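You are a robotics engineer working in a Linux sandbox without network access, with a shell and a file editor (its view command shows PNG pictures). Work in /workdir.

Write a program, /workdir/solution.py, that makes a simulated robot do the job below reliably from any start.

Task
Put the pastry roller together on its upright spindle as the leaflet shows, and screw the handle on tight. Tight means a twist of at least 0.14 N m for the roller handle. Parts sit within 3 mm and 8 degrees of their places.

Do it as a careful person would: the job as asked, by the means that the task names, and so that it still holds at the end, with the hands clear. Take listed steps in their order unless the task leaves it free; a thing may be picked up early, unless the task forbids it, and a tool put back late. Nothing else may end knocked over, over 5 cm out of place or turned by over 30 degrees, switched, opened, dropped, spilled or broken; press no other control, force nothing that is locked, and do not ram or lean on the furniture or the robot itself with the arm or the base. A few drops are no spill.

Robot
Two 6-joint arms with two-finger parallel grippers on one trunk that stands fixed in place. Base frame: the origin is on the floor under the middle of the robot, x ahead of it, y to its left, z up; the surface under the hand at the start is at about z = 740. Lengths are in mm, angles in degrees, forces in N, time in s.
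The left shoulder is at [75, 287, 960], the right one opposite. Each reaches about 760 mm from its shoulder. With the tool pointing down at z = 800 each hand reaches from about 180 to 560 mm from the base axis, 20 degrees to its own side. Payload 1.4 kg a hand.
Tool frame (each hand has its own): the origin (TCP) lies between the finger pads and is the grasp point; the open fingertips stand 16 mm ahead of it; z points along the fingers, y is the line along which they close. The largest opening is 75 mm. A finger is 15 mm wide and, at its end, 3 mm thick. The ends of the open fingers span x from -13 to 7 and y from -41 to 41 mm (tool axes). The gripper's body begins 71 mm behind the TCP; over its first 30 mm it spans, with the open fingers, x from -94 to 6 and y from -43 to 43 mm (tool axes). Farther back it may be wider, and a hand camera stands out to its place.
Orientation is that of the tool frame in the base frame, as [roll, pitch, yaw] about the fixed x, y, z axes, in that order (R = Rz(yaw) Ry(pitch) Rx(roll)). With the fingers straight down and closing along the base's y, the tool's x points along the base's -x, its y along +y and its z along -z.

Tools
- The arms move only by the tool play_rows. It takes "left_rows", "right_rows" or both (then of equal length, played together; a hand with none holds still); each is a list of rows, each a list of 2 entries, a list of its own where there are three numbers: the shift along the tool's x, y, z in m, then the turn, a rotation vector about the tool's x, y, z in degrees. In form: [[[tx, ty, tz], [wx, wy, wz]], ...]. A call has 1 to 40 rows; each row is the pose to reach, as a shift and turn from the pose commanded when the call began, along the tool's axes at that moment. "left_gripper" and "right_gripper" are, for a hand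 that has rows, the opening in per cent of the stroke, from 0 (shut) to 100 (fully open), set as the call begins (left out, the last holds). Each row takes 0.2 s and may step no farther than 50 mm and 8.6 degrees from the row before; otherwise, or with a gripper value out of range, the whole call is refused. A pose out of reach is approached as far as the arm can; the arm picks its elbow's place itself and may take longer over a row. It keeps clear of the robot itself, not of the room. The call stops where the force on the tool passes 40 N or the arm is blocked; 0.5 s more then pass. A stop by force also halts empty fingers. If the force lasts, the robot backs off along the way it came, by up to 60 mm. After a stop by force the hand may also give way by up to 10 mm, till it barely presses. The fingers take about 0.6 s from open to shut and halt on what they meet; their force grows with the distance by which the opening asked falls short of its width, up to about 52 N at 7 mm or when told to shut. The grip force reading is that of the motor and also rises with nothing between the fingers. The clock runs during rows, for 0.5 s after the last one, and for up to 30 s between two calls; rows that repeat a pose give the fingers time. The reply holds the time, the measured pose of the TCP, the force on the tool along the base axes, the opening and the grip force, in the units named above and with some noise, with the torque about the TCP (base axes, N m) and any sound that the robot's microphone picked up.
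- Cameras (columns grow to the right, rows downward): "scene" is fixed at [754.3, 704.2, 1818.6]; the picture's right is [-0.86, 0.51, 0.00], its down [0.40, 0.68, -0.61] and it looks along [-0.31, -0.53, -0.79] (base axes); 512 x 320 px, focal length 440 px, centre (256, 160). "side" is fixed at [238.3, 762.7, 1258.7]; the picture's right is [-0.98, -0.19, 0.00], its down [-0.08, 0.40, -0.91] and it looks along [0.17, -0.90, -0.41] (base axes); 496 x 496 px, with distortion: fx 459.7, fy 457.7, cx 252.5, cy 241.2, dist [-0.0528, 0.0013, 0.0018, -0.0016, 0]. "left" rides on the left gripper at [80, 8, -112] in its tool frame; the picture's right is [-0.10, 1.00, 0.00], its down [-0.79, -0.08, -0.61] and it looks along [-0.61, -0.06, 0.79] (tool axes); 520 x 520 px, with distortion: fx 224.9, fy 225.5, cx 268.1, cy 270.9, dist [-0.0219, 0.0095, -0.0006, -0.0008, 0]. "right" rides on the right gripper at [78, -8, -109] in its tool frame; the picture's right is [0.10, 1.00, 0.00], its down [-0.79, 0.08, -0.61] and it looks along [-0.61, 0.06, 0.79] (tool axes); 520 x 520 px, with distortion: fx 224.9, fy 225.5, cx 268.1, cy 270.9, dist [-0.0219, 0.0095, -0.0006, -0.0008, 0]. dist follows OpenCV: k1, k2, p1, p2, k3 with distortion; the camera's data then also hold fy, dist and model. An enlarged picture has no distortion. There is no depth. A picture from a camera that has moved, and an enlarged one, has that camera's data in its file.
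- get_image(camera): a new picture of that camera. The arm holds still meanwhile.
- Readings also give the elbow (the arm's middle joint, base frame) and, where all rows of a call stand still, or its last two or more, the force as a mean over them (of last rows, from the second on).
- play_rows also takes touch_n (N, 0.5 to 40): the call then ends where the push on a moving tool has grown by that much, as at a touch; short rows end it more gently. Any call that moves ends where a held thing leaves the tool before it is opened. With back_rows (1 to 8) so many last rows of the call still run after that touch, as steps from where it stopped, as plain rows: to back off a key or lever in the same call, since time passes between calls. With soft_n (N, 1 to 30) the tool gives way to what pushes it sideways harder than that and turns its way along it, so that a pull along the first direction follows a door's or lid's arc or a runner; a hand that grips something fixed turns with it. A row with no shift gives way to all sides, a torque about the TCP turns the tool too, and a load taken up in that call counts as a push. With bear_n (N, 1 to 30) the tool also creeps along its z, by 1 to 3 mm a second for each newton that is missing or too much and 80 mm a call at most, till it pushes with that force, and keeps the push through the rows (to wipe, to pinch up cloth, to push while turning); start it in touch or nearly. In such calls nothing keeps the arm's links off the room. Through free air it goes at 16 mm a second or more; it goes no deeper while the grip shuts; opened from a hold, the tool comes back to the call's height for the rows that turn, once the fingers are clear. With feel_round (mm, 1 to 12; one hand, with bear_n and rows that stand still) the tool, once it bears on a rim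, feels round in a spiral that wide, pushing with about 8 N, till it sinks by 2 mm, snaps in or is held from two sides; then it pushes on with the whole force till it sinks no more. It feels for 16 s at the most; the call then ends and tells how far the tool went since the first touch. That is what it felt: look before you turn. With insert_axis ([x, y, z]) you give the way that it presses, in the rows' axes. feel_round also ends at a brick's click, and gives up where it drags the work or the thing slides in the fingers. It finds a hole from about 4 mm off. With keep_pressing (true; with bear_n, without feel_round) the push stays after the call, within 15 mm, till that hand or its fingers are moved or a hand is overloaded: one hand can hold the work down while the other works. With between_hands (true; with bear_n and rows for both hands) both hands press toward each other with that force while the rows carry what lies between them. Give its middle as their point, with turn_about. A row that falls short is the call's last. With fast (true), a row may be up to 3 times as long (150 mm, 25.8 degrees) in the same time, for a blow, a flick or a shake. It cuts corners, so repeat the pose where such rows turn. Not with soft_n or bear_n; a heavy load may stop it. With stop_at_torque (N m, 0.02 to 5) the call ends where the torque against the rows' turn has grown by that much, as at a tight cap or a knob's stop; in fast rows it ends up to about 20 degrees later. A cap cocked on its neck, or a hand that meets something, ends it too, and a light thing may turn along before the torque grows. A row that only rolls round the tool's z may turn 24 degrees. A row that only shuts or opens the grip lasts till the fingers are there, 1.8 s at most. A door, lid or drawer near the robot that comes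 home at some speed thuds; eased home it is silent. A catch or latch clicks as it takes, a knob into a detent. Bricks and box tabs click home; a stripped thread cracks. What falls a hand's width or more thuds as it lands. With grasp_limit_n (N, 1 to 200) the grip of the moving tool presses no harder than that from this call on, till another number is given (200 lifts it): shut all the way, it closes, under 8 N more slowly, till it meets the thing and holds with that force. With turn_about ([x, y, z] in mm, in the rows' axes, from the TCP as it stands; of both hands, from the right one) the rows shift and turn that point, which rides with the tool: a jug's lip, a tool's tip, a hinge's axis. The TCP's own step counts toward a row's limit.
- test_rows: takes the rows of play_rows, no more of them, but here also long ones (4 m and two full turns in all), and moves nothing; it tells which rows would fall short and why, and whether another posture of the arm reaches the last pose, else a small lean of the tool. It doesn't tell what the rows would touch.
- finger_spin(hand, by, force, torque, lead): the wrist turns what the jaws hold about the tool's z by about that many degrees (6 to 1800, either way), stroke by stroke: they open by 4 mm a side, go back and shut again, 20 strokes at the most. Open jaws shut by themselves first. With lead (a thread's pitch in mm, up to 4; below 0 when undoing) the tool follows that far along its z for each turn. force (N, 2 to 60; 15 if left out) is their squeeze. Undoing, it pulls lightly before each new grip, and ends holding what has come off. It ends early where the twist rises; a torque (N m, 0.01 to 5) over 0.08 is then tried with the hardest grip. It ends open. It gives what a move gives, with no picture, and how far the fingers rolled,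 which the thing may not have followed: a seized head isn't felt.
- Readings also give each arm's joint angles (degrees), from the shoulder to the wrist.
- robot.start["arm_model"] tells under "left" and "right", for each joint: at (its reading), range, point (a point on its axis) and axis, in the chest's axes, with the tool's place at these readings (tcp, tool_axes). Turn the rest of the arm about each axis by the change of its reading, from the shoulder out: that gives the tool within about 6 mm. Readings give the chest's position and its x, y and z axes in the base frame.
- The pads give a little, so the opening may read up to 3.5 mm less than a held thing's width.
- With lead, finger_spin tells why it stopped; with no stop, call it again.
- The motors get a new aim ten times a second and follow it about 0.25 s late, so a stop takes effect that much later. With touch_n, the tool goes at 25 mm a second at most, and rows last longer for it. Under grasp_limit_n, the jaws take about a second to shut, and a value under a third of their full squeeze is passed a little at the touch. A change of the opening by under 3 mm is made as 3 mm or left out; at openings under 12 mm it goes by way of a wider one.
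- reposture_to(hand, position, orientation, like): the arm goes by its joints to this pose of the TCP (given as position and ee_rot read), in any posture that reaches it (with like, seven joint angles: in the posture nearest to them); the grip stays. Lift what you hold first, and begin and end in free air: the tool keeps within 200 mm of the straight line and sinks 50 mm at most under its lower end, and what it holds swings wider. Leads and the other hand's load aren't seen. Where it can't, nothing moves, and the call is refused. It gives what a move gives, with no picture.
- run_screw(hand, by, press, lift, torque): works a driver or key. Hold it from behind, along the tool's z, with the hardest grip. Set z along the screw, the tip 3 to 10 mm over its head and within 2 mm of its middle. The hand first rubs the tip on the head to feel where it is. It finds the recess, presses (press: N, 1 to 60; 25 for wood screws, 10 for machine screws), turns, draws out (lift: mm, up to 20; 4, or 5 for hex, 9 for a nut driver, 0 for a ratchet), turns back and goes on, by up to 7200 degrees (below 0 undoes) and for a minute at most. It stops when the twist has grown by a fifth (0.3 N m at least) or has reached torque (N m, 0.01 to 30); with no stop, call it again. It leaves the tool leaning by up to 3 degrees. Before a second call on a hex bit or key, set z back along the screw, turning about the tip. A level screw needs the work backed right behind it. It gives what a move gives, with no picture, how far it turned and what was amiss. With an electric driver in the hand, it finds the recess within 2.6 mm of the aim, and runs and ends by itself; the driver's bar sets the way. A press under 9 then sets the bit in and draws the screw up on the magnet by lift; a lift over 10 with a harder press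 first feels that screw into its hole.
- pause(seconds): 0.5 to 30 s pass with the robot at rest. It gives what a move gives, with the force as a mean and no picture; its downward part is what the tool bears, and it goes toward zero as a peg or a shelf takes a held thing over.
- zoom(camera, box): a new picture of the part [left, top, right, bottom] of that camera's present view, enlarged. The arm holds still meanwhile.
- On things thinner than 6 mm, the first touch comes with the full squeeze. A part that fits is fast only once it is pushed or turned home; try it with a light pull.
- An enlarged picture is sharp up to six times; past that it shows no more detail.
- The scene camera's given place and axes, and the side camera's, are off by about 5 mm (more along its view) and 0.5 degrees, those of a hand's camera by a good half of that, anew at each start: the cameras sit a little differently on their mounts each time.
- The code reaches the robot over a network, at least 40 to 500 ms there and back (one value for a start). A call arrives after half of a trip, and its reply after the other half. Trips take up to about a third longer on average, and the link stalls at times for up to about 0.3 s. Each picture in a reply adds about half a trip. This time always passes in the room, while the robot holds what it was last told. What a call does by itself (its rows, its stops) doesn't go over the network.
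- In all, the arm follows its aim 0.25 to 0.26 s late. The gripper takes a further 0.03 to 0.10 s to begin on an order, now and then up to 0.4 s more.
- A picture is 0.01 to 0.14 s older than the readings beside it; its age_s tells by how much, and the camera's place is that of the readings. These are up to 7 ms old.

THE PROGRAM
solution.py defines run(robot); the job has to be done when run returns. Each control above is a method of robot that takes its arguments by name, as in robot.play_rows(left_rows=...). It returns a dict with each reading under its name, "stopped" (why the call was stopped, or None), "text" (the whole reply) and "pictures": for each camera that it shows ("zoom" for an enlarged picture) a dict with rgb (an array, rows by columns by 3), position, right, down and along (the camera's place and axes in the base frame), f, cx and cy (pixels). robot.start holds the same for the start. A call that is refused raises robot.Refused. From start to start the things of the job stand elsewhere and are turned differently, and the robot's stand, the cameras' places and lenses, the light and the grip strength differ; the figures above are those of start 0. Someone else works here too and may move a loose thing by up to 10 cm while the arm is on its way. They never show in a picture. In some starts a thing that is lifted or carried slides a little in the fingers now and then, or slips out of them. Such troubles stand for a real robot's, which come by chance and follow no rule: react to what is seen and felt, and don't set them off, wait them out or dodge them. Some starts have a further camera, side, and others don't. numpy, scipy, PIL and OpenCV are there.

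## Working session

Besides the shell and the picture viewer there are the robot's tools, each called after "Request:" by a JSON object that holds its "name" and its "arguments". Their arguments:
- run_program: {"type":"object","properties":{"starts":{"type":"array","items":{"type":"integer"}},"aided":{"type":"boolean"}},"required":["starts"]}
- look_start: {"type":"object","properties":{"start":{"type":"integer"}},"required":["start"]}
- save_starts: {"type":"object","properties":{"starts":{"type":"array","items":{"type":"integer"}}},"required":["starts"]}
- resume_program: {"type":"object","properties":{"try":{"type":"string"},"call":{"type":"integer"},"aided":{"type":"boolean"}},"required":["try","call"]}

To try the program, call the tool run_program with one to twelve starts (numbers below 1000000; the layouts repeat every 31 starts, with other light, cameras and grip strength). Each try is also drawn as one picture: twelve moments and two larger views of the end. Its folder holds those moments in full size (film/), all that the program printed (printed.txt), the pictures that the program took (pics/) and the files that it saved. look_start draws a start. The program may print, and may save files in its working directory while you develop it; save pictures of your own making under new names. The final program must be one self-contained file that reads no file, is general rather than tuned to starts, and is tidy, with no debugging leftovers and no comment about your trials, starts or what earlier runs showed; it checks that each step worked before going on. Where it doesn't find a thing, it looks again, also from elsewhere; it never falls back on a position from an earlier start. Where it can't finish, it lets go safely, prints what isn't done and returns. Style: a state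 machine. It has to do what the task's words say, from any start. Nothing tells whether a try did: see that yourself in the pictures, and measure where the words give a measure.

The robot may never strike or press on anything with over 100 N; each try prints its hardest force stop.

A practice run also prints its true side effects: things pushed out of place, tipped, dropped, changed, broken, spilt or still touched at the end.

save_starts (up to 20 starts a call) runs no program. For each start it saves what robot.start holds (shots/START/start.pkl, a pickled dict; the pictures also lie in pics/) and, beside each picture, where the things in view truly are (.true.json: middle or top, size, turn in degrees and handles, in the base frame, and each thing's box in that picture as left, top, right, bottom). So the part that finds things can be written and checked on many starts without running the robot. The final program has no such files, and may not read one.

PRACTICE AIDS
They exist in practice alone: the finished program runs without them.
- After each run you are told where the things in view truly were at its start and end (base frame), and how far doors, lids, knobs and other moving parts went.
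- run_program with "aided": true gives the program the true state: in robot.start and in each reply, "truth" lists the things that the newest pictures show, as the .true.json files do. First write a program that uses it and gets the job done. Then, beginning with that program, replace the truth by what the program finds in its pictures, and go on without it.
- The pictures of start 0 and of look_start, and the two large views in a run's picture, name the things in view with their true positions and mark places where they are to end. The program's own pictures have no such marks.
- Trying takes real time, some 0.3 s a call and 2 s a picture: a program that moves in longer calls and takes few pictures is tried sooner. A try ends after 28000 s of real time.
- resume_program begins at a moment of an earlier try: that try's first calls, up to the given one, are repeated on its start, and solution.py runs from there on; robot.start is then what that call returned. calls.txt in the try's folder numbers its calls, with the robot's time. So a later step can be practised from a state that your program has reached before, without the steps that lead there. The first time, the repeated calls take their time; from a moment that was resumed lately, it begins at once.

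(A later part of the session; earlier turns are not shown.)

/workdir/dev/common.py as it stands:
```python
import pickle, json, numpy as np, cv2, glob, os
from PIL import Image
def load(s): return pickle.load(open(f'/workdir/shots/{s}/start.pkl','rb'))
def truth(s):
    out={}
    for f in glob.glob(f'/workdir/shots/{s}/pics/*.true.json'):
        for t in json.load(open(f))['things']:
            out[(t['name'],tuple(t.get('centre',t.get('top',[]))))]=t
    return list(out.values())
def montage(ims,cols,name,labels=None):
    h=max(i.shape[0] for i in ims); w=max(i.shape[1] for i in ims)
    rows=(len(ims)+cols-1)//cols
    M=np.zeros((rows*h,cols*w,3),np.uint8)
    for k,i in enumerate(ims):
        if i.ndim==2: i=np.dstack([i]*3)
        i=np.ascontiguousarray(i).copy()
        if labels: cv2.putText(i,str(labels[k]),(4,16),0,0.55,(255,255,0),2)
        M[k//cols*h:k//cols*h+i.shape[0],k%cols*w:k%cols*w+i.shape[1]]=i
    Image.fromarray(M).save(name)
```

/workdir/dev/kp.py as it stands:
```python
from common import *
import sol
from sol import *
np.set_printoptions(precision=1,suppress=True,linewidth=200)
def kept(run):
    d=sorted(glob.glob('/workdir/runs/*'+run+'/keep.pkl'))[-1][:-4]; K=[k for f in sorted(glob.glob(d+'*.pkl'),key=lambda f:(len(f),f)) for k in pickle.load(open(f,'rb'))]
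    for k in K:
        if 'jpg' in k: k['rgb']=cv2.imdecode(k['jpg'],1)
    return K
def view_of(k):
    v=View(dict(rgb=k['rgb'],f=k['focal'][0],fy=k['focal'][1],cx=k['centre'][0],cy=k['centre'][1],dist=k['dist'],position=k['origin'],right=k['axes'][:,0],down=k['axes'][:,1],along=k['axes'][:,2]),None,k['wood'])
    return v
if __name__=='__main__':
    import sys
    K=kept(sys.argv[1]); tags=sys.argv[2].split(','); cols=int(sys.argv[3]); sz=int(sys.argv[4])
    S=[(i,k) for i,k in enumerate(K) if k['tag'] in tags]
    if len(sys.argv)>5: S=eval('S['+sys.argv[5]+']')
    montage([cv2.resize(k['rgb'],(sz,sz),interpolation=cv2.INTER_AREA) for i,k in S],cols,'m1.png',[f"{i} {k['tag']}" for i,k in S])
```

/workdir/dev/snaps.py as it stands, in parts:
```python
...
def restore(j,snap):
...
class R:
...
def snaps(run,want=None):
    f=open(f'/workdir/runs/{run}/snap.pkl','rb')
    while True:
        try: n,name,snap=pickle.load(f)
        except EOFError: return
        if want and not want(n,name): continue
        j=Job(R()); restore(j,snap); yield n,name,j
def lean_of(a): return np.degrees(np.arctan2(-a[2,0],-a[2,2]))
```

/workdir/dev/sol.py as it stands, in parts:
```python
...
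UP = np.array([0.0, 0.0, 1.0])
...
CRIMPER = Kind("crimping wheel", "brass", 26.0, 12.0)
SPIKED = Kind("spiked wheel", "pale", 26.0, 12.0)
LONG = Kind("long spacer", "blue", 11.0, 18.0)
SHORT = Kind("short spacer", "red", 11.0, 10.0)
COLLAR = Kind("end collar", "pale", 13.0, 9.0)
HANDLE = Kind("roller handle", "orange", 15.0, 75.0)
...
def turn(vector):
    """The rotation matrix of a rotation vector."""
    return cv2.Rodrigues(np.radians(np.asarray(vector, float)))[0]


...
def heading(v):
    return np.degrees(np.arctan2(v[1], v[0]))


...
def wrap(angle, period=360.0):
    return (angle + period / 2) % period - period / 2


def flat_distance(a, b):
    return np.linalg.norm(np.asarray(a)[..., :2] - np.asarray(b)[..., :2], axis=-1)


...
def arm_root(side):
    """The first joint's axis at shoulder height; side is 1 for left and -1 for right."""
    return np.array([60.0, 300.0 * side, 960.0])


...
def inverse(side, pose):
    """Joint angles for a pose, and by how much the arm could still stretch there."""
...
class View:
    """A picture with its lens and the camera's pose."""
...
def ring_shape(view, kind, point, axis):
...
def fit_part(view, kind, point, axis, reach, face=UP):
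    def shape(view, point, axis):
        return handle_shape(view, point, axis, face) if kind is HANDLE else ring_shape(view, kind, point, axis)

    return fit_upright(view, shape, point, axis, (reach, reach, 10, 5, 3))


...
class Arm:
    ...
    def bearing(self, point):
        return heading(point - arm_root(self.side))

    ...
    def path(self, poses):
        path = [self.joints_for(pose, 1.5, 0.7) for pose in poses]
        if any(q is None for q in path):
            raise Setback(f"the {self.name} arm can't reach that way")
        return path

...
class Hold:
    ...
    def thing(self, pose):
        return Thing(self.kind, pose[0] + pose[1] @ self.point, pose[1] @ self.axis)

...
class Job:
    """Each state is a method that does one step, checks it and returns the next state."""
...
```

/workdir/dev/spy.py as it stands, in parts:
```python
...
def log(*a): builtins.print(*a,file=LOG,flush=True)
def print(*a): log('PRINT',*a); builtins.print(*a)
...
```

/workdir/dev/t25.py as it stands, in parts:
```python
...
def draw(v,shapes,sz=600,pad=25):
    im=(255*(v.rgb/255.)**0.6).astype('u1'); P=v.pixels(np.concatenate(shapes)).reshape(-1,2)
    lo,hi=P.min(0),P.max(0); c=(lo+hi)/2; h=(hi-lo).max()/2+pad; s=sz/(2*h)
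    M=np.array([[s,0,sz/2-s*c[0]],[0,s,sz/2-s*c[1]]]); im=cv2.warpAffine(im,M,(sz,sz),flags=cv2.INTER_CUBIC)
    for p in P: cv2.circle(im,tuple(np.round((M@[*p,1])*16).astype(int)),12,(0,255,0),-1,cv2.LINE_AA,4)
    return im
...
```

View /workdir/dev/m1.png

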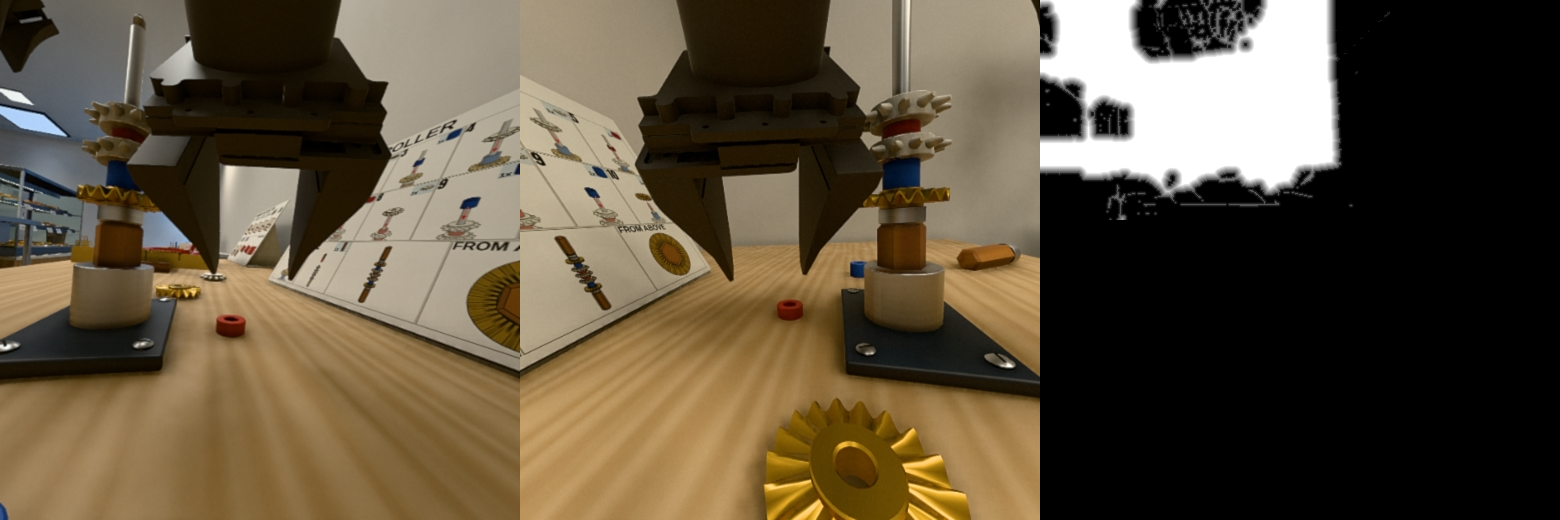

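```bash
cd /workdir/dev; cat > t47.py <<'E'
from snaps import *
import sys,re
for run in sys.argv[1:]:
    s=int(run.split('start')[1]); T=truth(s%31); L=open(f'/workdir/runs/{run}/log.txt').read()
    z0=None; done=set()
    for n,name,j in snaps(run,lambda n,s:s in('take',) or n<50):
        if name=='choose' and z0 is None: z0={a.name:a.shift[2] for a in j.arms}; print(run,[a.offsets for a in j.arms])
        if name!='take': continue
        g=j.grasp; a=j.arm; th=g.thing
        if th.kind in(SPIKED,HANDLE): continue
        c=min((np.array(t['centre']) for t in T if t['name']==th.kind.name),key=lambda c:np.linalg.norm(c-th.point))
        e=th.point-(a.shift[2]-z0[a.name])*UP-c; b=a.bearing(c); F=turn([0,0,b])
        ax=re.findall(r'axis (\[.*?\])',L[:L.index(f'take call {n} ')])[-1]
        print('  ',a.name[0],th.kind.name[:5],'r',round(flat_distance(c,arm_root(a.side))),'lean',round(lean_of(g.axes)),'swing',round(wrap(heading(np.cross(g.axes[:,1],UP))-b)),'err',e@F,'axis',ax)
E
python3 t47.py 029_start{0,17,19,29,221,231,235,237}
```

```text
029_start0 [array([-0.8,  0.9,  0.2, -1.2, -1.5,  1.4]), array([-0.2,  0.1,  0.5,  0.2, -0.8,  2. ])]
   l crimp r 408 lean 25 swing 0 err [ 1.3 -1.5  2.1] axis [ 1.7 -0.  57.3]
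   r long  r 438 lean 25 swing 0 err [1.2 2.3 7.6] axis [-0.2 -0.9 57.3]
   r short r 263 lean 25 swing 29 err [-1.8 -0.5  4.6] axis [ 0.8 -0.6 57.3]
   l short r 583 lean 30 swing 5 err [-70.4  48.8   7.9] axis [ 0.1  0.9 57.3]
   r short r 462 lean 30 swing 90 err [-0.6  4.1  4.9] axis [-0.6 -0.6 57.3]
   r long  r 542 lean 25 swing 0 err [ 0.  -1.   4.4] axis [ 0.2  0.2 57.3]
   l crimp r 451 lean 25 swing 0 err [3.6 0.5 7.2] axis [ 1.1  0.9 57.3]
   r end c r 267 lean 25 swing 29 err [-1.6  1.   4.2] axis [ 1.  -0.2 57.3]
029_start17 [array([-0.1,  1.4,  1. ,  3.2,  0.6, -0.5]), array([-0.3,  0.9,  0.2, -3.3, -1.5,  2. ])]
   l crimp r 409 lean 25 swing 0 err [-1.2 -2.1  2.2] axis [ 2.9  0.2 57.2]
   l long  r 517 lean 15 swing 30 err [ 3.8 -2.1  0.6] axis [ 0.8  0.1 57.3]
   r short r 481 lean 25 swing 0 err [-0.7  0.4  3. ] axis [ 0.4  0.6 57.3]
   l short r 404 lean 40 swing 0 err [ 4.5 -0.8  4.7] axis [ 0.5  0.4 57.3]
029_start19 [array([0. , 0.7, 0.4, 0.6, 0.6, 1.5]), array([-0.4,  0.5,  1.2,  0.4, -1.4, -1.9])]
   r crimp r 429 lean 25 swing 0 err [0.9 1.  0.7] axis [ 1.5 -0.2 57.3]
   r long  r 356 lean 25 swing -1 err [-0.5 -1.   1.6] axis [ 1.1  0.3 57.3]
   r short r 419 lean 25 swing 0 err [-0.1 -1.4  1.9] axis [ 1.3  0.5 57.3]
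   r short r 427 lean 25 swing 0 err [-0.1  0.   2.7] axis [ 1.4  0.9 57.3]
   r long  r 265 lean 25 swing 30 err [-1.  -0.1  3.1] axis [ 1.  -0.7 57.3]
   l crimp r 464 lean 35 swing 15 err [ 4.5 -1.2  5. ] axis [-0.2 -0.  57.3]
   r end c r 461 lean 25 swing 0 err [ 0.2 -0.8  2.7] axis [ 0.8 -0.8 57.3]
029_start29 [array([-0.1,  0.6,  0.6, -1.7,  0.9, -1. ]), array([ 0.1,  0.7,  0.5,  0.4,  1.4, -3.5])]
   r crimp r 400 lean -20 swing -30 err [1.1 0.4 1.6] axis [ 0.9 -1.9 57.3]
   r crimp r 400 lean 25 swing -48 err [-132.  -300.5   -0.1] axis [ 0.9 -0.3 57.3]
   r long  r 325 lean 25 swing 0 err [ 0.4  0.3 -0.5] axis [ 0.4  0.2 57.3]
   r short r 478 lean 25 swing 0 err [-0.6  3.  -1.8] axis [ 0.9 -0.3 57.3]
   l short r 492 lean 25 swing 0 err [2.9 2.4 1.9] axis [ 0.4 -0.6 57.3]
   r long  r 351 lean 25 swing -2 err [2.4 3.5 1. ] axis [-0.  -0.4 57.3]
   l crimp r 167 lean -30 swing 19 err [-3.1 -2.5  7. ] axis [-0.9 -0.6 57.3]
   l crimp r 287 lean 25 swing 34 err [ 37.1 222.    5.4] axis [ 2.  -0.1 57.3]
   l crimp r 287 lean 25 swing 4 err [ 33.8 220.5   4.4] axis [ 2.1  0.7 57.3]
029_start221 [array([-0.4,  0. , -0.7, -0.1, -1.7, -1.9]), array([-0.4, -0.2, -1.1, -0.9, -1.3, -0.3])]
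   l crimp r 459 lean 40 swing 0 err [ 8.  -4.3  0.3] axis [ 0.2  0.1 57.3]
   l long  r 404 lean 40 swing -1 err [ 8.5 -4.8  2.8] axis [-0.2  0.6 57.3]
   r short r 484 lean 45 swing 0 err [ 2.9  2.3 -0.2] axis [ 0.2  0.6 57.3]
029_start231 [array([ 0.1,  0.2, -0.7,  0.3,  0.9,  4.1]), array([ 0.9, -0.1, -1.5,  0.7,  3.4,  2.6])]
   r crimp r 328 lean 30 swing 0 err [ 3.6  1.6 -1.9] axis [ 0.7 -1.1 57.3]
   r long  r 458 lean 30 swing 0 err [ 2.1 -0.3 -0.2] axis [-0.  -0.1 57.3]
   r short r 580 lean 30 swing 0 err [ 0.  -1.8  3. ] axis [ 0.4  0.5 57.3]
   r short r 619 lean 35 swing 0 err [-1.2 -4.   3.7] axis [ 0.4  0.4 57.3]
   r long  r 535 lean 30 swing 1 err [3.4 1.9 3. ] axis [-0.2 -0.4 57.3]
   r crimp r 612 lean 35 swing 0 err [3.6 5.2 4.9] axis [-0.5 -0.5 57.3]
   l end c r 701 lean 53 swing 0 err [ 2.9 -3.4  5.6] axis [ 0.2  0.4 57.3]
   l end c r 701 lean 53 swing 0 err [ 2.7 -3.7  5.4] axis [ 0.2  0.4 57.3]
   r end c r 700 lean 30 swing 25 err [-248.2  225.4    4.3] axis [-0.7 -0.5 57.3]
029_start235 [array([-0.5,  0.4, -0.9,  2. , -1.2, -1.8]), array([-0.5,  0.2, -0.7, -1. , -0.7,  0.3])]
   l crimp r 467 lean 35 swing -15 err [ 4.3 -3.6 -3.3] axis [ 0.9 -0.3 57.3]
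   r long  r 413 lean 45 swing 0 err [ 2.9  1.6 -0.8] axis [ 0.   0.3 57.3]
   r long  r 411 lean 45 swing -26 err [-66.  -65.1  -1.1] axis [ 0.2  0.7 57.3]
   l short r 536 lean 35 swing 0 err [ 7.1 -1.6  1.7] axis [-0.2  1.3 57.3]
   r short r 569 lean 45 swing 15 err [ 0.5 -2.7  1.6] axis [ 0.4  0.4 57.3]
029_start237 [array([-0.4,  0.2, -1.8,  2.7, -0.6, -0.4]), array([-0.8,  0.9, -2.6,  7.6, -0.2, -2.5])]
   l crimp r 454 lean 40 swing 0 err [ 8.6 -1.8  0.4] axis [-0.2 -0.3 57.3]
   r long  r 399 lean 45 swing -15 err [ 7.7  3.6 -4.2] axis [ 0.4  0.5 57.3]
   r short r 519 lean 45 swing 0 err [ 6.8  2.9 -4.1] axis [ 0.4  0.4 57.3]
   r short r 519 lean 45 swing -30 err [ 5.2  3.3 -3.1] axis [ 0.7  0.6 57.3]
   r short r 644 lean 45 swing 0 err [ 7.3  3.7 -0.5] axis [ 0.2  0.3 57.3]
   r long  r 455 lean 45 swing 0 err [ 8.3 -0.8 -4.7] axis [ 0.2  0.3 57.3]
   l crimp r 338 lean 40 swing 15 err [ 5.  -0.2 -0.8] axis [ 0.8 -0.1 57.3]
   l end c r 597 lean 40 swing 0 err [3.3 3.2 1.5] axis [-0.2  0.1 57.3]
```

```bash
cd /workdir/dev; cat > t48.py <<'E'
import sys,re,numpy as np
np.set_printoptions(precision=1,suppress=True,linewidth=220)
V=lambda s:np.array(s.split(),float)
E={}
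for run in sys.argv[1:]:
    L=open(f'/workdir/runs/{run}/log.txt').read().split('\n'); seen=set(); print(run,'retries',sum(l.startswith('retry') for l in L),'aligns',sum(l.startswith('align') for l in L),'sights',sum('ERR' in l for l in L),'takes',sum(l.startswith('take') for l in L),'setbacks',sum('Setback' in l for l in L))
    for i,l in enumerate(L):
        m=re.match(r'\s+ERR (.{6}) (\w+) \[(.*?)\] miss \[(.*?)\]',l)
        if m:
            e=V(m[3]); E.setdefault(m[1],[]).append(e)
            if m[2] not in seen: seen.add(m[2]); print('   first',m[2],L[i-1].strip())
            if np.hypot(*e[:2])>2.2: print('   BIG',l.strip()[:50],'|',L[i-2].strip()[:36],L[i-2][-6:],'|',L[i-1].strip()[:36],L[i-1][-6:])
for k,v in E.items(): print(k,len(v),np.nanmean(v,0),np.nanstd(v,0))
E
python3 t48.py 029_start{0,17,19,29,221,231,235,237}
```

```text
029_start0 retries 4 aligns 19 sights 18 takes 23 setbacks 12
   first left fit_tip #17 moved [ 9.8  6.3 -0.1] axis [-0.1  0.9 57.3] s 0.64
   first right fit_tip #23 moved [ 3.8 -3.7 -1.4] axis [ 0.  -0.7 57.3] s 0.73
   BIG ERR spiked right [ 5.1 -0.4 -3.5] miss [-0.3 -1.2  | fit_part #47 moved [-1.2 -0.6 -0.1]  s 0.63 | fit_tip #47 moved [-0.1  0.   0.7] a s 0.74
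   BIG ERR spiked right [ 4.5 -0.8 -2.6] miss [ 2.9  0.4  | fit_part #48 moved [-0.6  0.4  0.1]  s 0.63 | fit_tip #48 moved [ 0.2 -0.2  0.2] a s 0.74
   BIG ERR spiked left [ 4.7 -0.2 -2.4] miss [-0.9  0.1 2 | fit_part #119 moved [-6.1  0.8 -2. ] s 0.28 | fit_tip #119 moved [-0.2 -0.1 -0.4]  s 0.64
   BIG ERR spiked left [ 2.7 -0.1 -0.8] miss [-1.1 -0.7 2 | fit_part #182 moved [-1.1 -0.2  0.1] s 0.61 | fit_tip #182 moved [0.4 0.  0.3] axi s 0.65
   BIG ERR spiked right [ 2.2 -0.7 -0.5] miss [-1.5 -0.5  | fit_part #214 moved [-2.4  0.2  0.6] s 0.64 | fit_tip #214 moved [ 1.1  0.3 -0.8]  s 0.74
   BIG ERR crimpi left [ 2.8  0.6 -1.3] miss [ 2.  -0.  2 | fit_part #225 moved [ 1.2  0.6 -1.2] s 0.64 | fit_tip #225 moved [-4.9  0.4  3.3]  s 0.68
   BIG ERR end co right [ 2.7  0.  -1.1] miss [ 1.8  0.7  | fit_part #230 moved [-0.4  0.3 -0.1]  s 0.8 | fit_tip #230 moved [-3.7  0.1  3.4]  s 0.63
029_start17 retries 2 aligns 9 sights 10 takes 8 setbacks 1
   first left fit_tip #17 moved [9.6 4.8 4.6] axis [ 0.1  0.6 57.3] s 0.57
   BIG ERR crimpi left [ 2.8  0.6 -1.5] miss [-9.9 -3.9 1 | fit_part #17 moved [-0.4 -0.1 -0.6]  s 0.68 | fit_tip #17 moved [9.6 4.8 4.6] axis s 0.57
   BIG ERR crimpi left [ 2.6  0.6 -0.6] miss [-0.2 -0.9 2 | fit_part #18 moved [ 0.9 -0.2 -0.2]  s 0.68 | fit_tip #18 moved [10.4  5.1  4.1] a s 0.67
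   BIG ERR spiked left [ 4.5  0.5 -2.5] miss [-0.5 -1.8 2 | fit_part #28 moved [-1.4 -0.6 -0.1]  s 0.58 | fit_tip #28 moved [-0.2 -0.6 -0.7] a s 0.69
   BIG ERR spiked left [ 4.  -0.2 -2.7] miss [ 1.8  0.5 2 | fit_part #29 moved [-1.  -0.2  0.6]  s 0.59 | fit_tip #29 moved [-0.1 -0.6 -0.6] a s 0.67
   first right fit_tip #34 moved [ 2.6 -3.   0.3] axis [ 0.  -0.4 57.3] s 0.71
   BIG ERR spiked right [ 4.1  0.4 -1.9] miss [ 0.   0.   | fit_part #58 moved [ 0.  -0.6 -0.4]  s 0.62 | fit_tip #58 moved [-1.2 -0.1  1.6] a s 0.75
   BIG ERR short  left [ 2.6  0.5 -0.6] miss [ 0.4 -0.3 1 | fit_part #63 moved [-0.5 -0.5 -0.1]  s 0.74 | fit_tip #63 moved [-1.1 -0.6 -1.8] a s 0.73
   BIG ERR spiked right [ 3.9  0.4 -1.7] miss [ 1.1  1.6  | fit_part #70 moved [-0.7  1.1 -0.5]  s 0.66 | fit_tip #70 moved [-0.5 -0.   0.5] a s 0.74
   BIG ERR spiked right [ 4.7  0.3 -1.9] miss [ 2.6 -0.7  | fit_part #71 moved [-0.9  0.   0.7]  s 0.64 | fit_tip #71 moved [-0.9 -0.1  0.6] a s 0.74
029_start19 retries 0 aligns 11 sights 14 takes 14 setbacks 2
   first right fit_tip #17 moved [10.2 -2.2 -2.5] axis [ 0.  -0.3 57.3] s 0.67
   BIG ERR long s right [ 2.5  0.1 -0.9] miss [ 1.5  0.8  | fit_part #23 moved [ 0.   0.3 -0.5]   s 0.7 | fit_tip #23 moved [-0.3 -0.1  0. ] a s 0.75
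   BIG ERR spiked right [ 6.6  0.5 -4.2] miss [ 0.5  1.7  | fit_part #28 moved [-1.4  1.8 -0. ]  s 0.66 | fit_tip #28 moved [-1.8  0.   1.9] a s 0.73
   BIG ERR short  right [ 2.9 -0.6 -0.9] miss [-0.3 -0.1  | fit_part #33 moved [ 0.2 -0.  -0.1]  s 0.68 | fit_tip #33 moved [ 0.7 -0.1 -1.1] a s 0.74
   BIG ERR spiked right [ 5.4  0.  -2.7] miss [ 0.6 -0.6  | fit_part #58 moved [-0.5 -0.3 -0.3]  s 0.64 | fit_tip #58 moved [0.  0.2 0.3] axis s 0.74
   BIG ERR short  right [ 2.8  0.5 -1. ] miss [ 0.2 -0.4  | fit_part #63 moved [ 1.   0.3 -0.7]  s 0.67 | fit_tip #63 moved [ 0.4  0.2 -0.8] a s 0.75
   BIG ERR spiked right [ 6.1 -0.4 -2.6] miss [-1.  -1.   | fit_part #89 moved [-1.6 -0.2  0.2]  s 0.63 | fit_tip #89 moved [-0.1  0.2  0.6] a s 0.72
   BIG ERR long s right [ 2.2  0.7 -0.9] miss [ 2.   0.8  | fit_part #94 moved [ 0.5  0.2 -0.2]   s 0.7 | fit_tip #94 moved [-0.3 -0.3  0.1] a s 0.74
   first left fit_tip #99 moved [4.5 6.8 1.7] axis [ 0.1  1.4 57.3] s 0.68
   BIG ERR end co right [ 2.3 -0.2 -0.8] miss [ 1.3  0.3  | fit_part #105 moved [0.2 0.2 0.2] ax s 0.74 | fit_tip #105 moved [-0.6 -0.2  0.6]  s 0.65
   BIG ERR roller left [ 4.4 -0.5  2.8] miss [ 1.9 -0.1 1 | fit_part #110 moved [ 1.6 -1.4  2.5] s 0.58 | fit_tip #110 moved [ 0.4 -0.2  0.1]  s 0.68
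029_start29 retries 3 aligns 12 sights 14 takes 13 setbacks 13
   first right fit_tip #20 moved [ 4.3 -3.6  1.9] axis [ 0.  -0.5 57.3] s 0.73
   first left fit_tip #31 moved [7.1 1.6 0.5] axis [ 0.1  0.4 57.3] s 0.68
   BIG ERR spiked left [ 4.6 -0.4 -1.6] miss [-6.  -0.9 2 | fit_part #31 moved [-0.3 -0.4 -0.8]   s 0.6 | fit_tip #31 moved [7.1 1.6 0.5] axis s 0.68
   BIG ERR spiked left [ 3.8 -0.4 -2.1] miss [ 0.9 -0.3 2 | fit_part #32 moved [-1.6  0.3  1.1]  s 0.59 | fit_tip #32 moved [7.2 1.8 0.8] axis s 0.66
   BIG ERR spiked left [ 5.  -1.2 -2.6] miss [ 0.7 -2.5 2 | fit_part #43 moved [-3.3 -0.8  0.9]  s 0.62 | fit_tip #43 moved [ 0.1 -0.2 -0.1] a s 0.67
   BIG ERR spiked left [ 3.8  0.2 -2.1] miss [ 3.  -0.5 2 | fit_part #44 moved [-1.6  0.1  0.9]  s 0.59 | fit_tip #44 moved [-0.1 -0.3 -0.2] a s 0.66
   BIG ERR spiked right [ 4.1  0.4 -2. ] miss [-0.7  2.5  | fit_part #55 moved [-0.9 -0.1 -0.4]  s 0.63 | fit_tip #55 moved [-0.1 -0.3  0.3] a s 0.73
   BIG ERR spiked right [ 3.9  0.6 -1.3] miss [ 1.1 -0.9  | fit_part #56 moved [-1.1  0.4  0.5]  s 0.64 | fit_tip #56 moved [ 0.4  0.1 -0.4] a s 0.72
029_start221 retries 3 aligns 8 sights 9 takes 5 setbacks 5
   first left fit_tip #17 moved [5.2 1.4 4.2] axis [ 0.   0.4 57.3] s 0.67
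   BIG ERR crimpi left [ 2.2 -0.1  0. ] miss [-6.4 -1.5 1 | fit_part #17 moved [-0.6  0.  -0.2]  s 0.75 | fit_tip #17 moved [5.2 1.4 4.2] axis s 0.67
   BIG ERR spiked left [ 5.6  0.7 -0.6] miss [-1.3  0.3 2 | fit_part #29 moved [-4.9  0.5  1.3]  s 0.59 | fit_tip #29 moved [ 0.3  0.2 -0.3] a s 0.67
   BIG ERR spiked left [ 4.4 -0.4 -1. ] miss [ 1.2 -1.  2 | fit_part #30 moved [-5.3 -0.1  1.5]  s 0.59 | fit_tip #30 moved [-0.3  0.3  0. ] a s 0.67
   first right fit_tip #36 moved [ 3.2 -1.5  5.8] axis [ 0.  -0.3 57.3] s 0.79
   BIG ERR short  right [ 2.9 -0.4  0.2] miss [-3.4  2.7  | fit_part #36 moved [-0.2  0.7 -0.4]  s 0.78 | fit_tip #36 moved [ 3.2 -1.5  5.8] a s 0.79
   BIG ERR spiked left [ 5.9 -0.7 -2.1] miss [-0.  -0.7 2 | fit_part #42 moved [-5.7 -1.   1.4]  s 0.58 | fit_tip #42 moved [-0.9 -0.4  0.4] a s 0.66
   BIG ERR spiked left [ 4.2 -0.1 -0.9] miss [ 1.5  0.7 2 | fit_part #43 moved [-4.6 -0.4  1.6]  s 0.56 | fit_tip #43 moved [-0.1 -0.7  0.1] a s 0.65
029_start231 retries 11 aligns 23 sights 25 takes 14 setbacks 12
   first right fit_tip #17 moved [ 7.5 -0.5  2.6] axis [ 0.  -0.1 57.3] s 0.65
   BIG ERR crimpi right [-3.2  0.1  2.9] miss [-7.8 -0.4  | fit_part #17 moved [-0.9 -0.1  0.1]  s 0.73 | fit_tip #17 moved [ 7.5 -0.5  2.6] a s 0.65
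   BIG ERR spiked right [ 4.5  0.4 -2.3] miss [ 0.4  0.9  | fit_part #30 moved [-2.5  0.1  0.2]  s 0.66 | fit_tip #30 moved [-0.4 -0.1  0.1] a s 0.75
   BIG ERR spiked right [ 4.3 -0.3 -2.4] miss [ 2.1 -0.5  | fit_part #31 moved [-1.4  0.1  1. ]  s 0.63 | fit_tip #31 moved [-0.1  0.  -0.2] a s 0.74
   BIG ERR spiked right [ 3.5  0.4 -2. ] miss [-3.1 -0.4  | fit_part #32 moved [-0.9 -0.1  0.6]  s 0.65 | fit_tip #32 moved [-0.3 -0.1  0. ] a s 0.74
   BIG ERR spiked right [ 3.6  0.3 -1.6] miss [-0.5  0.8  | fit_part #33 moved [-1.5  0.2  0.8]  s 0.65 | fit_tip #33 moved [-0.6  0.2  0.2] a s 0.74
   BIG ERR spiked right [ 2.7 -0.3 -1.8] miss [ 4.9 -0.   | fit_part #34 moved [-0.5 -0.2  0.2]  s 0.64 | fit_tip #34 moved [-0.4 -0.1 -0.3] a s 0.77
   BIG ERR spiked right [ 4.7 -0.3 -1.8] miss [ 0.2 -0.6  | fit_part #65 moved [-4.  -0.8  1.4]  s 0.62 | fit_tip #65 moved [-0.8 -0.1  0.3] a s 0.74
   BIG ERR spiked right [ 3.2  0.1 -1.1] miss [ 1.  -0.2  | fit_part #66 moved [-1.6  0.1  0.8]  s 0.64 | fit_tip #66 moved [ 0.2 -0.3 -0.6] a s 0.74
   BIG ERR spiked right [ 3.7  0.6 -2. ] miss [ 0.3 -0.2  | fit_part #76 moved [-2.   0.2  0.1]  s 0.65 | fit_tip #76 moved [-0.8  0.3 -0.6] a s 0.73
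   BIG ERR spiked right [ 3.2  0.2 -1.9] miss [ 2.3  0.6  | fit_part #77 moved [-1.2 -0.   0.9]  s 0.68 | fit_tip #77 moved [-0.5  0.2 -0.7] a s 0.76
   BIG ERR crimpi right [ 2.9  0.4 -1.5] miss [-0.7 -0.5  | fit_part #87 moved [-0.8 -0.1  0.4]  s 0.76 | fit_tip #87 moved [-3.9 -0.1  3.4] a s 0.73
   BIG ERR crimpi right [ 2.8  0.6 -1.6] miss [ 1.8  1.   | fit_part #88 moved [-1.1  0.2  0.5]  s 0.75 | fit_tip #88 moved [-3.6 -0.3  3.2] a s 0.75
   BIG ERR end co right [ 6.2  0.4 -2.1] miss [ 2.6 -0.4  | fit_part #240 moved [-0.6  0.   0.1] s 0.76 | fit_tip #240 moved [-6.2  0.2  1.8]  s 0.55
   BIG ERR end co right [ 4.   0.2 -1.8] miss [-0.5 -0.3  | fit_part #241 moved [-0.6 -0.   0.1] s 0.77 | fit_tip #241 moved [-1.2  0.2  0.1]  s 0.65
   BIG ERR end co right [ 3.2  0.9 -1.6] miss [-2.6 -0.2  | fit_part #242 moved [-0.3 -0.2  0.1] s 0.77 | fit_tip #242 moved [-1.5 -0.1 -0.8]  s 0.58
   BIG ERR end co right [ 3.1  0.7 -2.3] miss [-0.4 -0.1  | fit_part #243 moved [-0.1  0.3  0.3] s 0.77 | fit_tip #243 moved [-1.4  0.2  0.4]  s 0.64
   BIG ERR end co right [ 5.6  0.4 -4. ] miss [ 7.8  0.6  | fit_part #244 moved [ 0.2 -0.2 -0.4] s 0.77 | fit_tip #244 moved [-5.1 -0.1  3.4]  s 0.61
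   BIG ERR roller right [-2.8 -1.4  0.2] miss [-15.8   0. | fit_part #249 moved [-2.4 -0.7 -0.3] s 0.74 | fit_tip #249 moved [13.2 -0.1 -5.7]  s 0.82
   BIG ERR roller right [-2.7 -1.6  0.7] miss [ 0.9 -0.7  | fit_part #250 moved [ 0.7 -0.5  0. ] s 0.75 | fit_tip #250 moved [13.3 -0.4 -5.7]  s 0.81
   BIG ERR roller right [-2.3 -1.   1.1] miss [-0.6 -0.2  | enter call 1129 t 2010 t 2010 | fit_tip #251 moved [ 0.3  0.1 -0.4]  s 0.74
029_start235 retries 2 aligns 8 sights 11 takes 8 setbacks 25
   first left fit_tip #17 moved [6.8 3.7 6.3] axis [ 0.   0.7 57.3] s 0.72
   first right fit_tip #43 moved [ 7.3 -4.6  3. ] axis [ 0.  -0.6 57.3] s 0.64
   BIG ERR long s right [-2.5  0.4  1.9] miss [-8.   6.8  | fit_part #43 moved [-0.1  0.4  0.3]  s 0.75 | fit_tip #43 moved [ 7.3 -4.6  3. ] a s 0.64
   BIG ERR long s right [-5.  -0.1  2.3] miss [-2.2  0.4  | fit_part #44 moved [-0.3  0.3 -0.2]  s 0.75 | fit_tip #44 moved [ 9.4 -4.5  2.1] a s 0.63
   BIG ERR spiked left [ 3.1 -0.4 -1.4] miss [ 3.1 -0.4 2 | fit_part #66 moved [-3.2 -0.1  2.6]  s 0.62 | fit_tip #66 moved [-2.  -0.3  0.7] a s 0.73
   BIG ERR spiked left [ 2.9  0.2 -1. ] miss [ 1.4  0.6 2 | fit_part #67 moved [-3.   0.1  1.7]  s 0.63 | fit_tip #67 moved [-1.8 -0.1  0.9] a s 0.72
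   BIG ERR short  left [ 2.7  0.2 -0.9] miss [ 3.8 -9.8 1 | fit_part #72 moved [ 0.6  0.2 -0.9]  s 0.69 | fit_tip #72 moved [-1.1 -0.2  0.8] a s 0.74
   BIG ERR short  left [ 3.  -0.1 -1. ] miss [ 2.3 -2.9 2 | fit_part #73 moved [ 0.2  0.  -0.2]  s 0.69 | fit_tip #73 moved [-0.9  0.   0.6] a s 0.74
029_start237 retries 2 aligns 14 sights 16 takes 16 setbacks 6
   first left fit_tip #17 moved [4.9 1.  4.7] axis [-0.   0.4 57.3] s 0.71
   BIG ERR crimpi left [ 3.3 -0.2 -1.3] miss [-4.4  1.4 1 | fit_part #17 moved [-0.2 -0.2 -0.6]  s 0.71 | fit_tip #17 moved [4.9 1.  4.7] axis s 0.71
   first right fit_tip #24 moved [ 6.  -9.2  8.5] axis [-0.  -0.1 57.3] s 0.69
   BIG ERR spiked left [ 2.8 -0.6 -1.1] miss [-0.5 -1.1 1 | fit_part #129 moved [-4.4 -0.9  0.7]  s 0.6 | fit_tip #129 moved [-0.1 -0.2  0.4]  s 0.71
   BIG ERR spiked left [ 2.4 -0.5 -0.5] miss [ 1.1  0.  2 | fit_part #130 moved [-2.8 -0.2  0.8]  s 0.6 | fit_tip #130 moved [-0.6  0.1  0.7]   s 0.7
   BIG ERR spiked right [ 2.9  0.5 -0.4] miss [-0.1  0.1  | fit_part #140 moved [-4.9  1.9  0.5]  s 0.7 | fit_tip #140 moved [0.8 0.5 0.3] axi s 0.75
crimpi 25 [ 1.3  0.2 -0. ] [1.5 0.4 1.4]
long s 19 [0.2 0.1 0.6] [1.7 0.4 0.9]
spiked 39 [ 3.9 -0.  -1.7] [1.2 0.5 0.9]
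short  18 [ 1.2 -0.1 -0.1] [1.2 0.4 0.6]
end co 9 [ 3.4  0.3 -1.7] [1.5 0.4 0.9]
roller 7 [-0.5 -1.   0.8] [2.4 0.6 0.9]
```

```bash
cd /workdir/dev; cat t35.py t40.py t25.py | head -80; cat > t49.py <<'E'
from snaps import *
import sys
def pics(run):
    d=f'/workdir/runs/{run}/pics/'
    return sorted([p for p in glob.glob(d+'*.png')],key=lambda p:int(os.path.basename(p).split('_')[0]))
P=pics('029_start19'); print([os.path.basename(p) for p in P[:70]])
E
python3 t49.py; grep -n "get_image\|zoom\|pause\|repost" ../runs/029_start19/calls.txt | head -30 | tr '\n' ';'
```

```text
from t25 import *
ims=[];lab=[]
for a in sys.argv[1:]:
    run,idx=a.split(':'); K=kept(run)
    for i in map(int,idx.split(',')):
        k=K[i]; v=view_of(k); f=max([f for f in k['fits'] if f[0]=='fit_part'],key=lambda f:f[2][2]); r=f[2]
        kind=next(x for x in LEAFLET if x.name==f[1][0])
        ims.append(draw(v,[ring_shape(v,kind,r[0],r[1])[:,::2]],500,90)); lab.append(f'{i} {r[2]:.2f}')
montage(ims,3,'m1.png',lab)
from kp import *
import sys
def toward(o,seen,prior,g):
    return o+(seen-o)*(g+(1-g)*flat_distance(prior,o)/flat_distance(seen,o))
S=[]
for run in sys.argv[1:]:
    K=kept(run); seq=[]; last=None
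    for i,k in enumerate(K):
        if k['tag']=='align' and 'fits' in k and k['kind']!='roller handle':
            P=[f for f in k['fits'] if f[0]=='fit_part']; T=[f for f in k['fits'] if f[0]=='fit_tip']
            sp=[np.array(t['centre'],float) for t in k['truth'] if t['name']=='roller spindle']
            if last!='align': hp=(P[0][1][1]-k['pose'][0])@k['pose'][1]
            if T and sp and T[-1][2][2]>0.5 and P[0][2][2]>0.5:
                c=min([np.array(t['centre'],float) for t in k['truth'] if t['name']==k['kind']],key=lambda p:np.linalg.norm(p-P[0][2][0]))
                seq.append((k['name'],k['origin'],k['pose'][0]+k['pose'][1]@hp,P[0][2][0],T[-1][2][0],c,sp[0],k['kind']))
        last=k['tag']
    S.append(seq)
for g1 in (1,0.6,0.3,0):
    out=[]
    for g2 in (1,0.6,0.4,0.2):
        E=[];kk=[]
        for seq in S:
            A={}; spm=np.mean([s[6] for s in seq],0)
            for n,o,rp,rf,tf,c,sp,kind in seq:
                t=toward(o,tf,A[n],g2) if n in A else tf; A[n]=t; r=toward(o,rf,rp,g1); E.append(((r-t)-(c-spm))@unit((t-o)*[1,1,0])); kk.append(kind[:2])
        E=np.array(E); out.append(f'{E.mean():.1f}±{E.std():.2f} max {abs(E).max():.1f}')
        if g2==0.4: extra=[f'{k} {E[np.array(kk)==k].mean():.1f}±{E[np.array(kk)==k].std():.1f}' for k in sorted(set(kk))]
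    print(g1,*out,'|',*extra,sep='  ')
from kp import *
import sys
def draw(v,shapes,sz=600,pad=25):
    im=(255*(v.rgb/255.)**0.6).astype('u1'); P=v.pixels(np.concatenate(shapes)).reshape(-1,2)
    lo,hi=P.min(0),P.max(0); c=(lo+hi)/2; h=(hi-lo).max()/2+pad; s=sz/(2*h)
    M=np.array([[s,0,sz/2-s*c[0]],[0,s,sz/2-s*c[1]]]); im=cv2.warpAffine(im,M,(sz,sz),flags=cv2.INTER_CUBIC)
    for p in P: cv2.circle(im,tuple(np.round((M@[*p,1])*16).astype(int)),12,(0,255,0),-1,cv2.LINE_AA,4)
    return im
if __name__=='__main__':
  K=kept('025_start2'); ims=[];lab=[]
  for i in (3,4,5):
    k=K[i]; v=view_of(k); r=[f for f in k['fits'] if f[0]=='fit_tip'][-1][2]
    print(i,v.rgb.shape,v.focal,np.linalg.norm(r[0]-v.origin),(r[0]-v.origin)[2]); ims.append(draw(v,[capped_tip_shape(v,r[0],r[1])])); lab.append(i)
  for i in (6,7,8):
    k=K[i]; v=view_of(k); ims.append(cv2.resize((255*(v.rgb/255.)**0.6).astype('u1'),(600,600))); lab.append(i)
  montage(ims,3,'m1.png',lab)
['000_scene.png', '000_left.png', '000_right.png', '000_side.png', '008_scene.png', '009_side.png', '012_left.png', '013_zoom.png', '017_left.png', '021_left.png', '024_left.png', '028_left.png', '034_right.png', '035_zoom.png', '038_right.png', '042_right.png', '045_right.png', '049_right.png', '059_right.png', '060_zoom.png', '068_zoom.png', '076_zoom.png', '079_zoom.png', '093_zoom.png', '099_right.png', '100_zoom.png', '112_zoom.png', '120_zoom.png', '133_zoom.png', '138_right.png', '139_zoom.png', '149_zoom.png', '156_zoom.png', '172_zoom.png', '177_right.png', '178_zoom.png', '185_zoom.png', '192_zoom.png', '212_zoom.png', '216_right.png', '217_zoom.png', '231_zoom.png', '237_zoom.png', '242_zoom.png', '248_zoom.png', '253_right.png', '256_right.png', '260_right.png', '263_right.png', '266_right.png', '269_right.png',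 '275_left.png', '278_left.png', '281_left.png', '284_left.png', '287_left.png', '290_left.png', '291_scene.png', '292_side.png', '298_right.png', '299_zoom.png', '307_zoom.png', '313_zoom.png', '324_zoom.png', '328_right.png', '329_zoom.png', '341_zoom.png', '347_zoom.png', '358_zoom.png', '362_right.png']
1:1 1.2 s reposture_to;2:2 2.6 s pause;4:4 5.7 s reposture_to;5:5 7.1 s pause;7:7 9.0 s get_image;8:8 9.4 s get_image;11:11 13.5 s get_image;12:12 13.8 s zoom;15:15 17.4 s get_image;18:18 20.8 s get_image;21:21 24.9 s get_image;24:24 30.4 s get_image;29:29 38.0 s get_image;30:30 38.3 s zoom;33:33 41.9 s get_image;36:36 45.3 s get_image;39:39 49.4 s get_image;42:42 54.9 s get_image;50:50 69.7 s get_image;51:51 70.0 s zoom;58:58 78.5 s zoom;64:64 89.9 s zoom;67:67 93.6 s zoom;79:79 110.6 s zoom;83:83 119.5 s get_image;84:84 119.8 s zoom;95:95 130.9 s zoom;101:101 142.5 s zoom;113:113 160.3 s zoom;117:117 170.8 s get_image;
```

```bash
cd /workdir/dev; cat > rebuild.py <<'E'
from snaps import *
import re
from copy import deepcopy
KN={k.name:k for k in (CRIMPER,SPIKED,LONG,SHORT,COLLAR,HANDLE)}
def shots(run,want):
    """(index,state,job at state start,job at next state,view,log lines)"""
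    d=f'/workdir/runs/{run}/'; P=sorted(glob.glob(d+'pics/*.png'),key=lambda p:int(os.path.basename(p).split('_')[0])); P=[p for p in P if not os.path.basename(p).startswith('000')]
    L=open(d+'log.txt').read().split('\n'); k=-1; where={}
    for l in L:
        if re.match(r'\w+ call \d+ t',l): k+=1
        m=re.search(r'#(\d+)',l)
        if m: where.setdefault(int(m[1]),(k,[]))[1].append(l)
    f=open(d+'snap.pkl','rb'); S=[]
    while True:
        try: S.append(pickle.load(f))
        except EOFError: break
    def job(k):
        j=Job(R()); restore(j,S[k][2]); return j
    for i,(k,lines) in where.items():
        if k+1>=len(S): continue
        j=job(k)
        if not want(S[k][1],j): continue
        pic=json.load(open(P[i][:-3]+'json')); pic['rgb']=np.array(Image.open(P[i]).convert('RGB')); a=j.arm
        ax=np.array([pic['right'],pic['down'],pic['along']]).T; u,_,vt=np.linalg.svd(ax@a.lens.given[1].T); ax=u@vt
        a.read=(np.array(pic['position'])-ax@a.lens.given[0],ax); a.q=inverse(a.side,a.read)[0]
        last=i+1 not in where or where[i+1][0]!=k
        yield i,S[k][1],j,job(k+1),View(pic,a,a.wood),last
E
cat > t50.py <<'E'
from rebuild import *
from t25 import draw
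ims=[];lab=[]
for run,idx in (('029_start19',(27,28)),('029_start0',(90,91)),('029_start221',(28,29))):
    for i,st,j,j2,v,last in shots(run,lambda s,j:j.wanted is SPIKED and s in('take','align')):
        if i in idx:
            th=j.grasp.thing if st=='take' else j.hold.thing(j.arm.pose)
            r=fit_part(v,SPIKED,th.point,th.axis,6); ims.append(draw(v,[ring_shape(v,SPIKED,r[0],r[1])[:,::2]],620,70)); lab.append(f'{i} {r[2]:.2f}')
montage(ims,3,'m1.png',lab)
E
python3 t50.py
```

```text
(no output)
```

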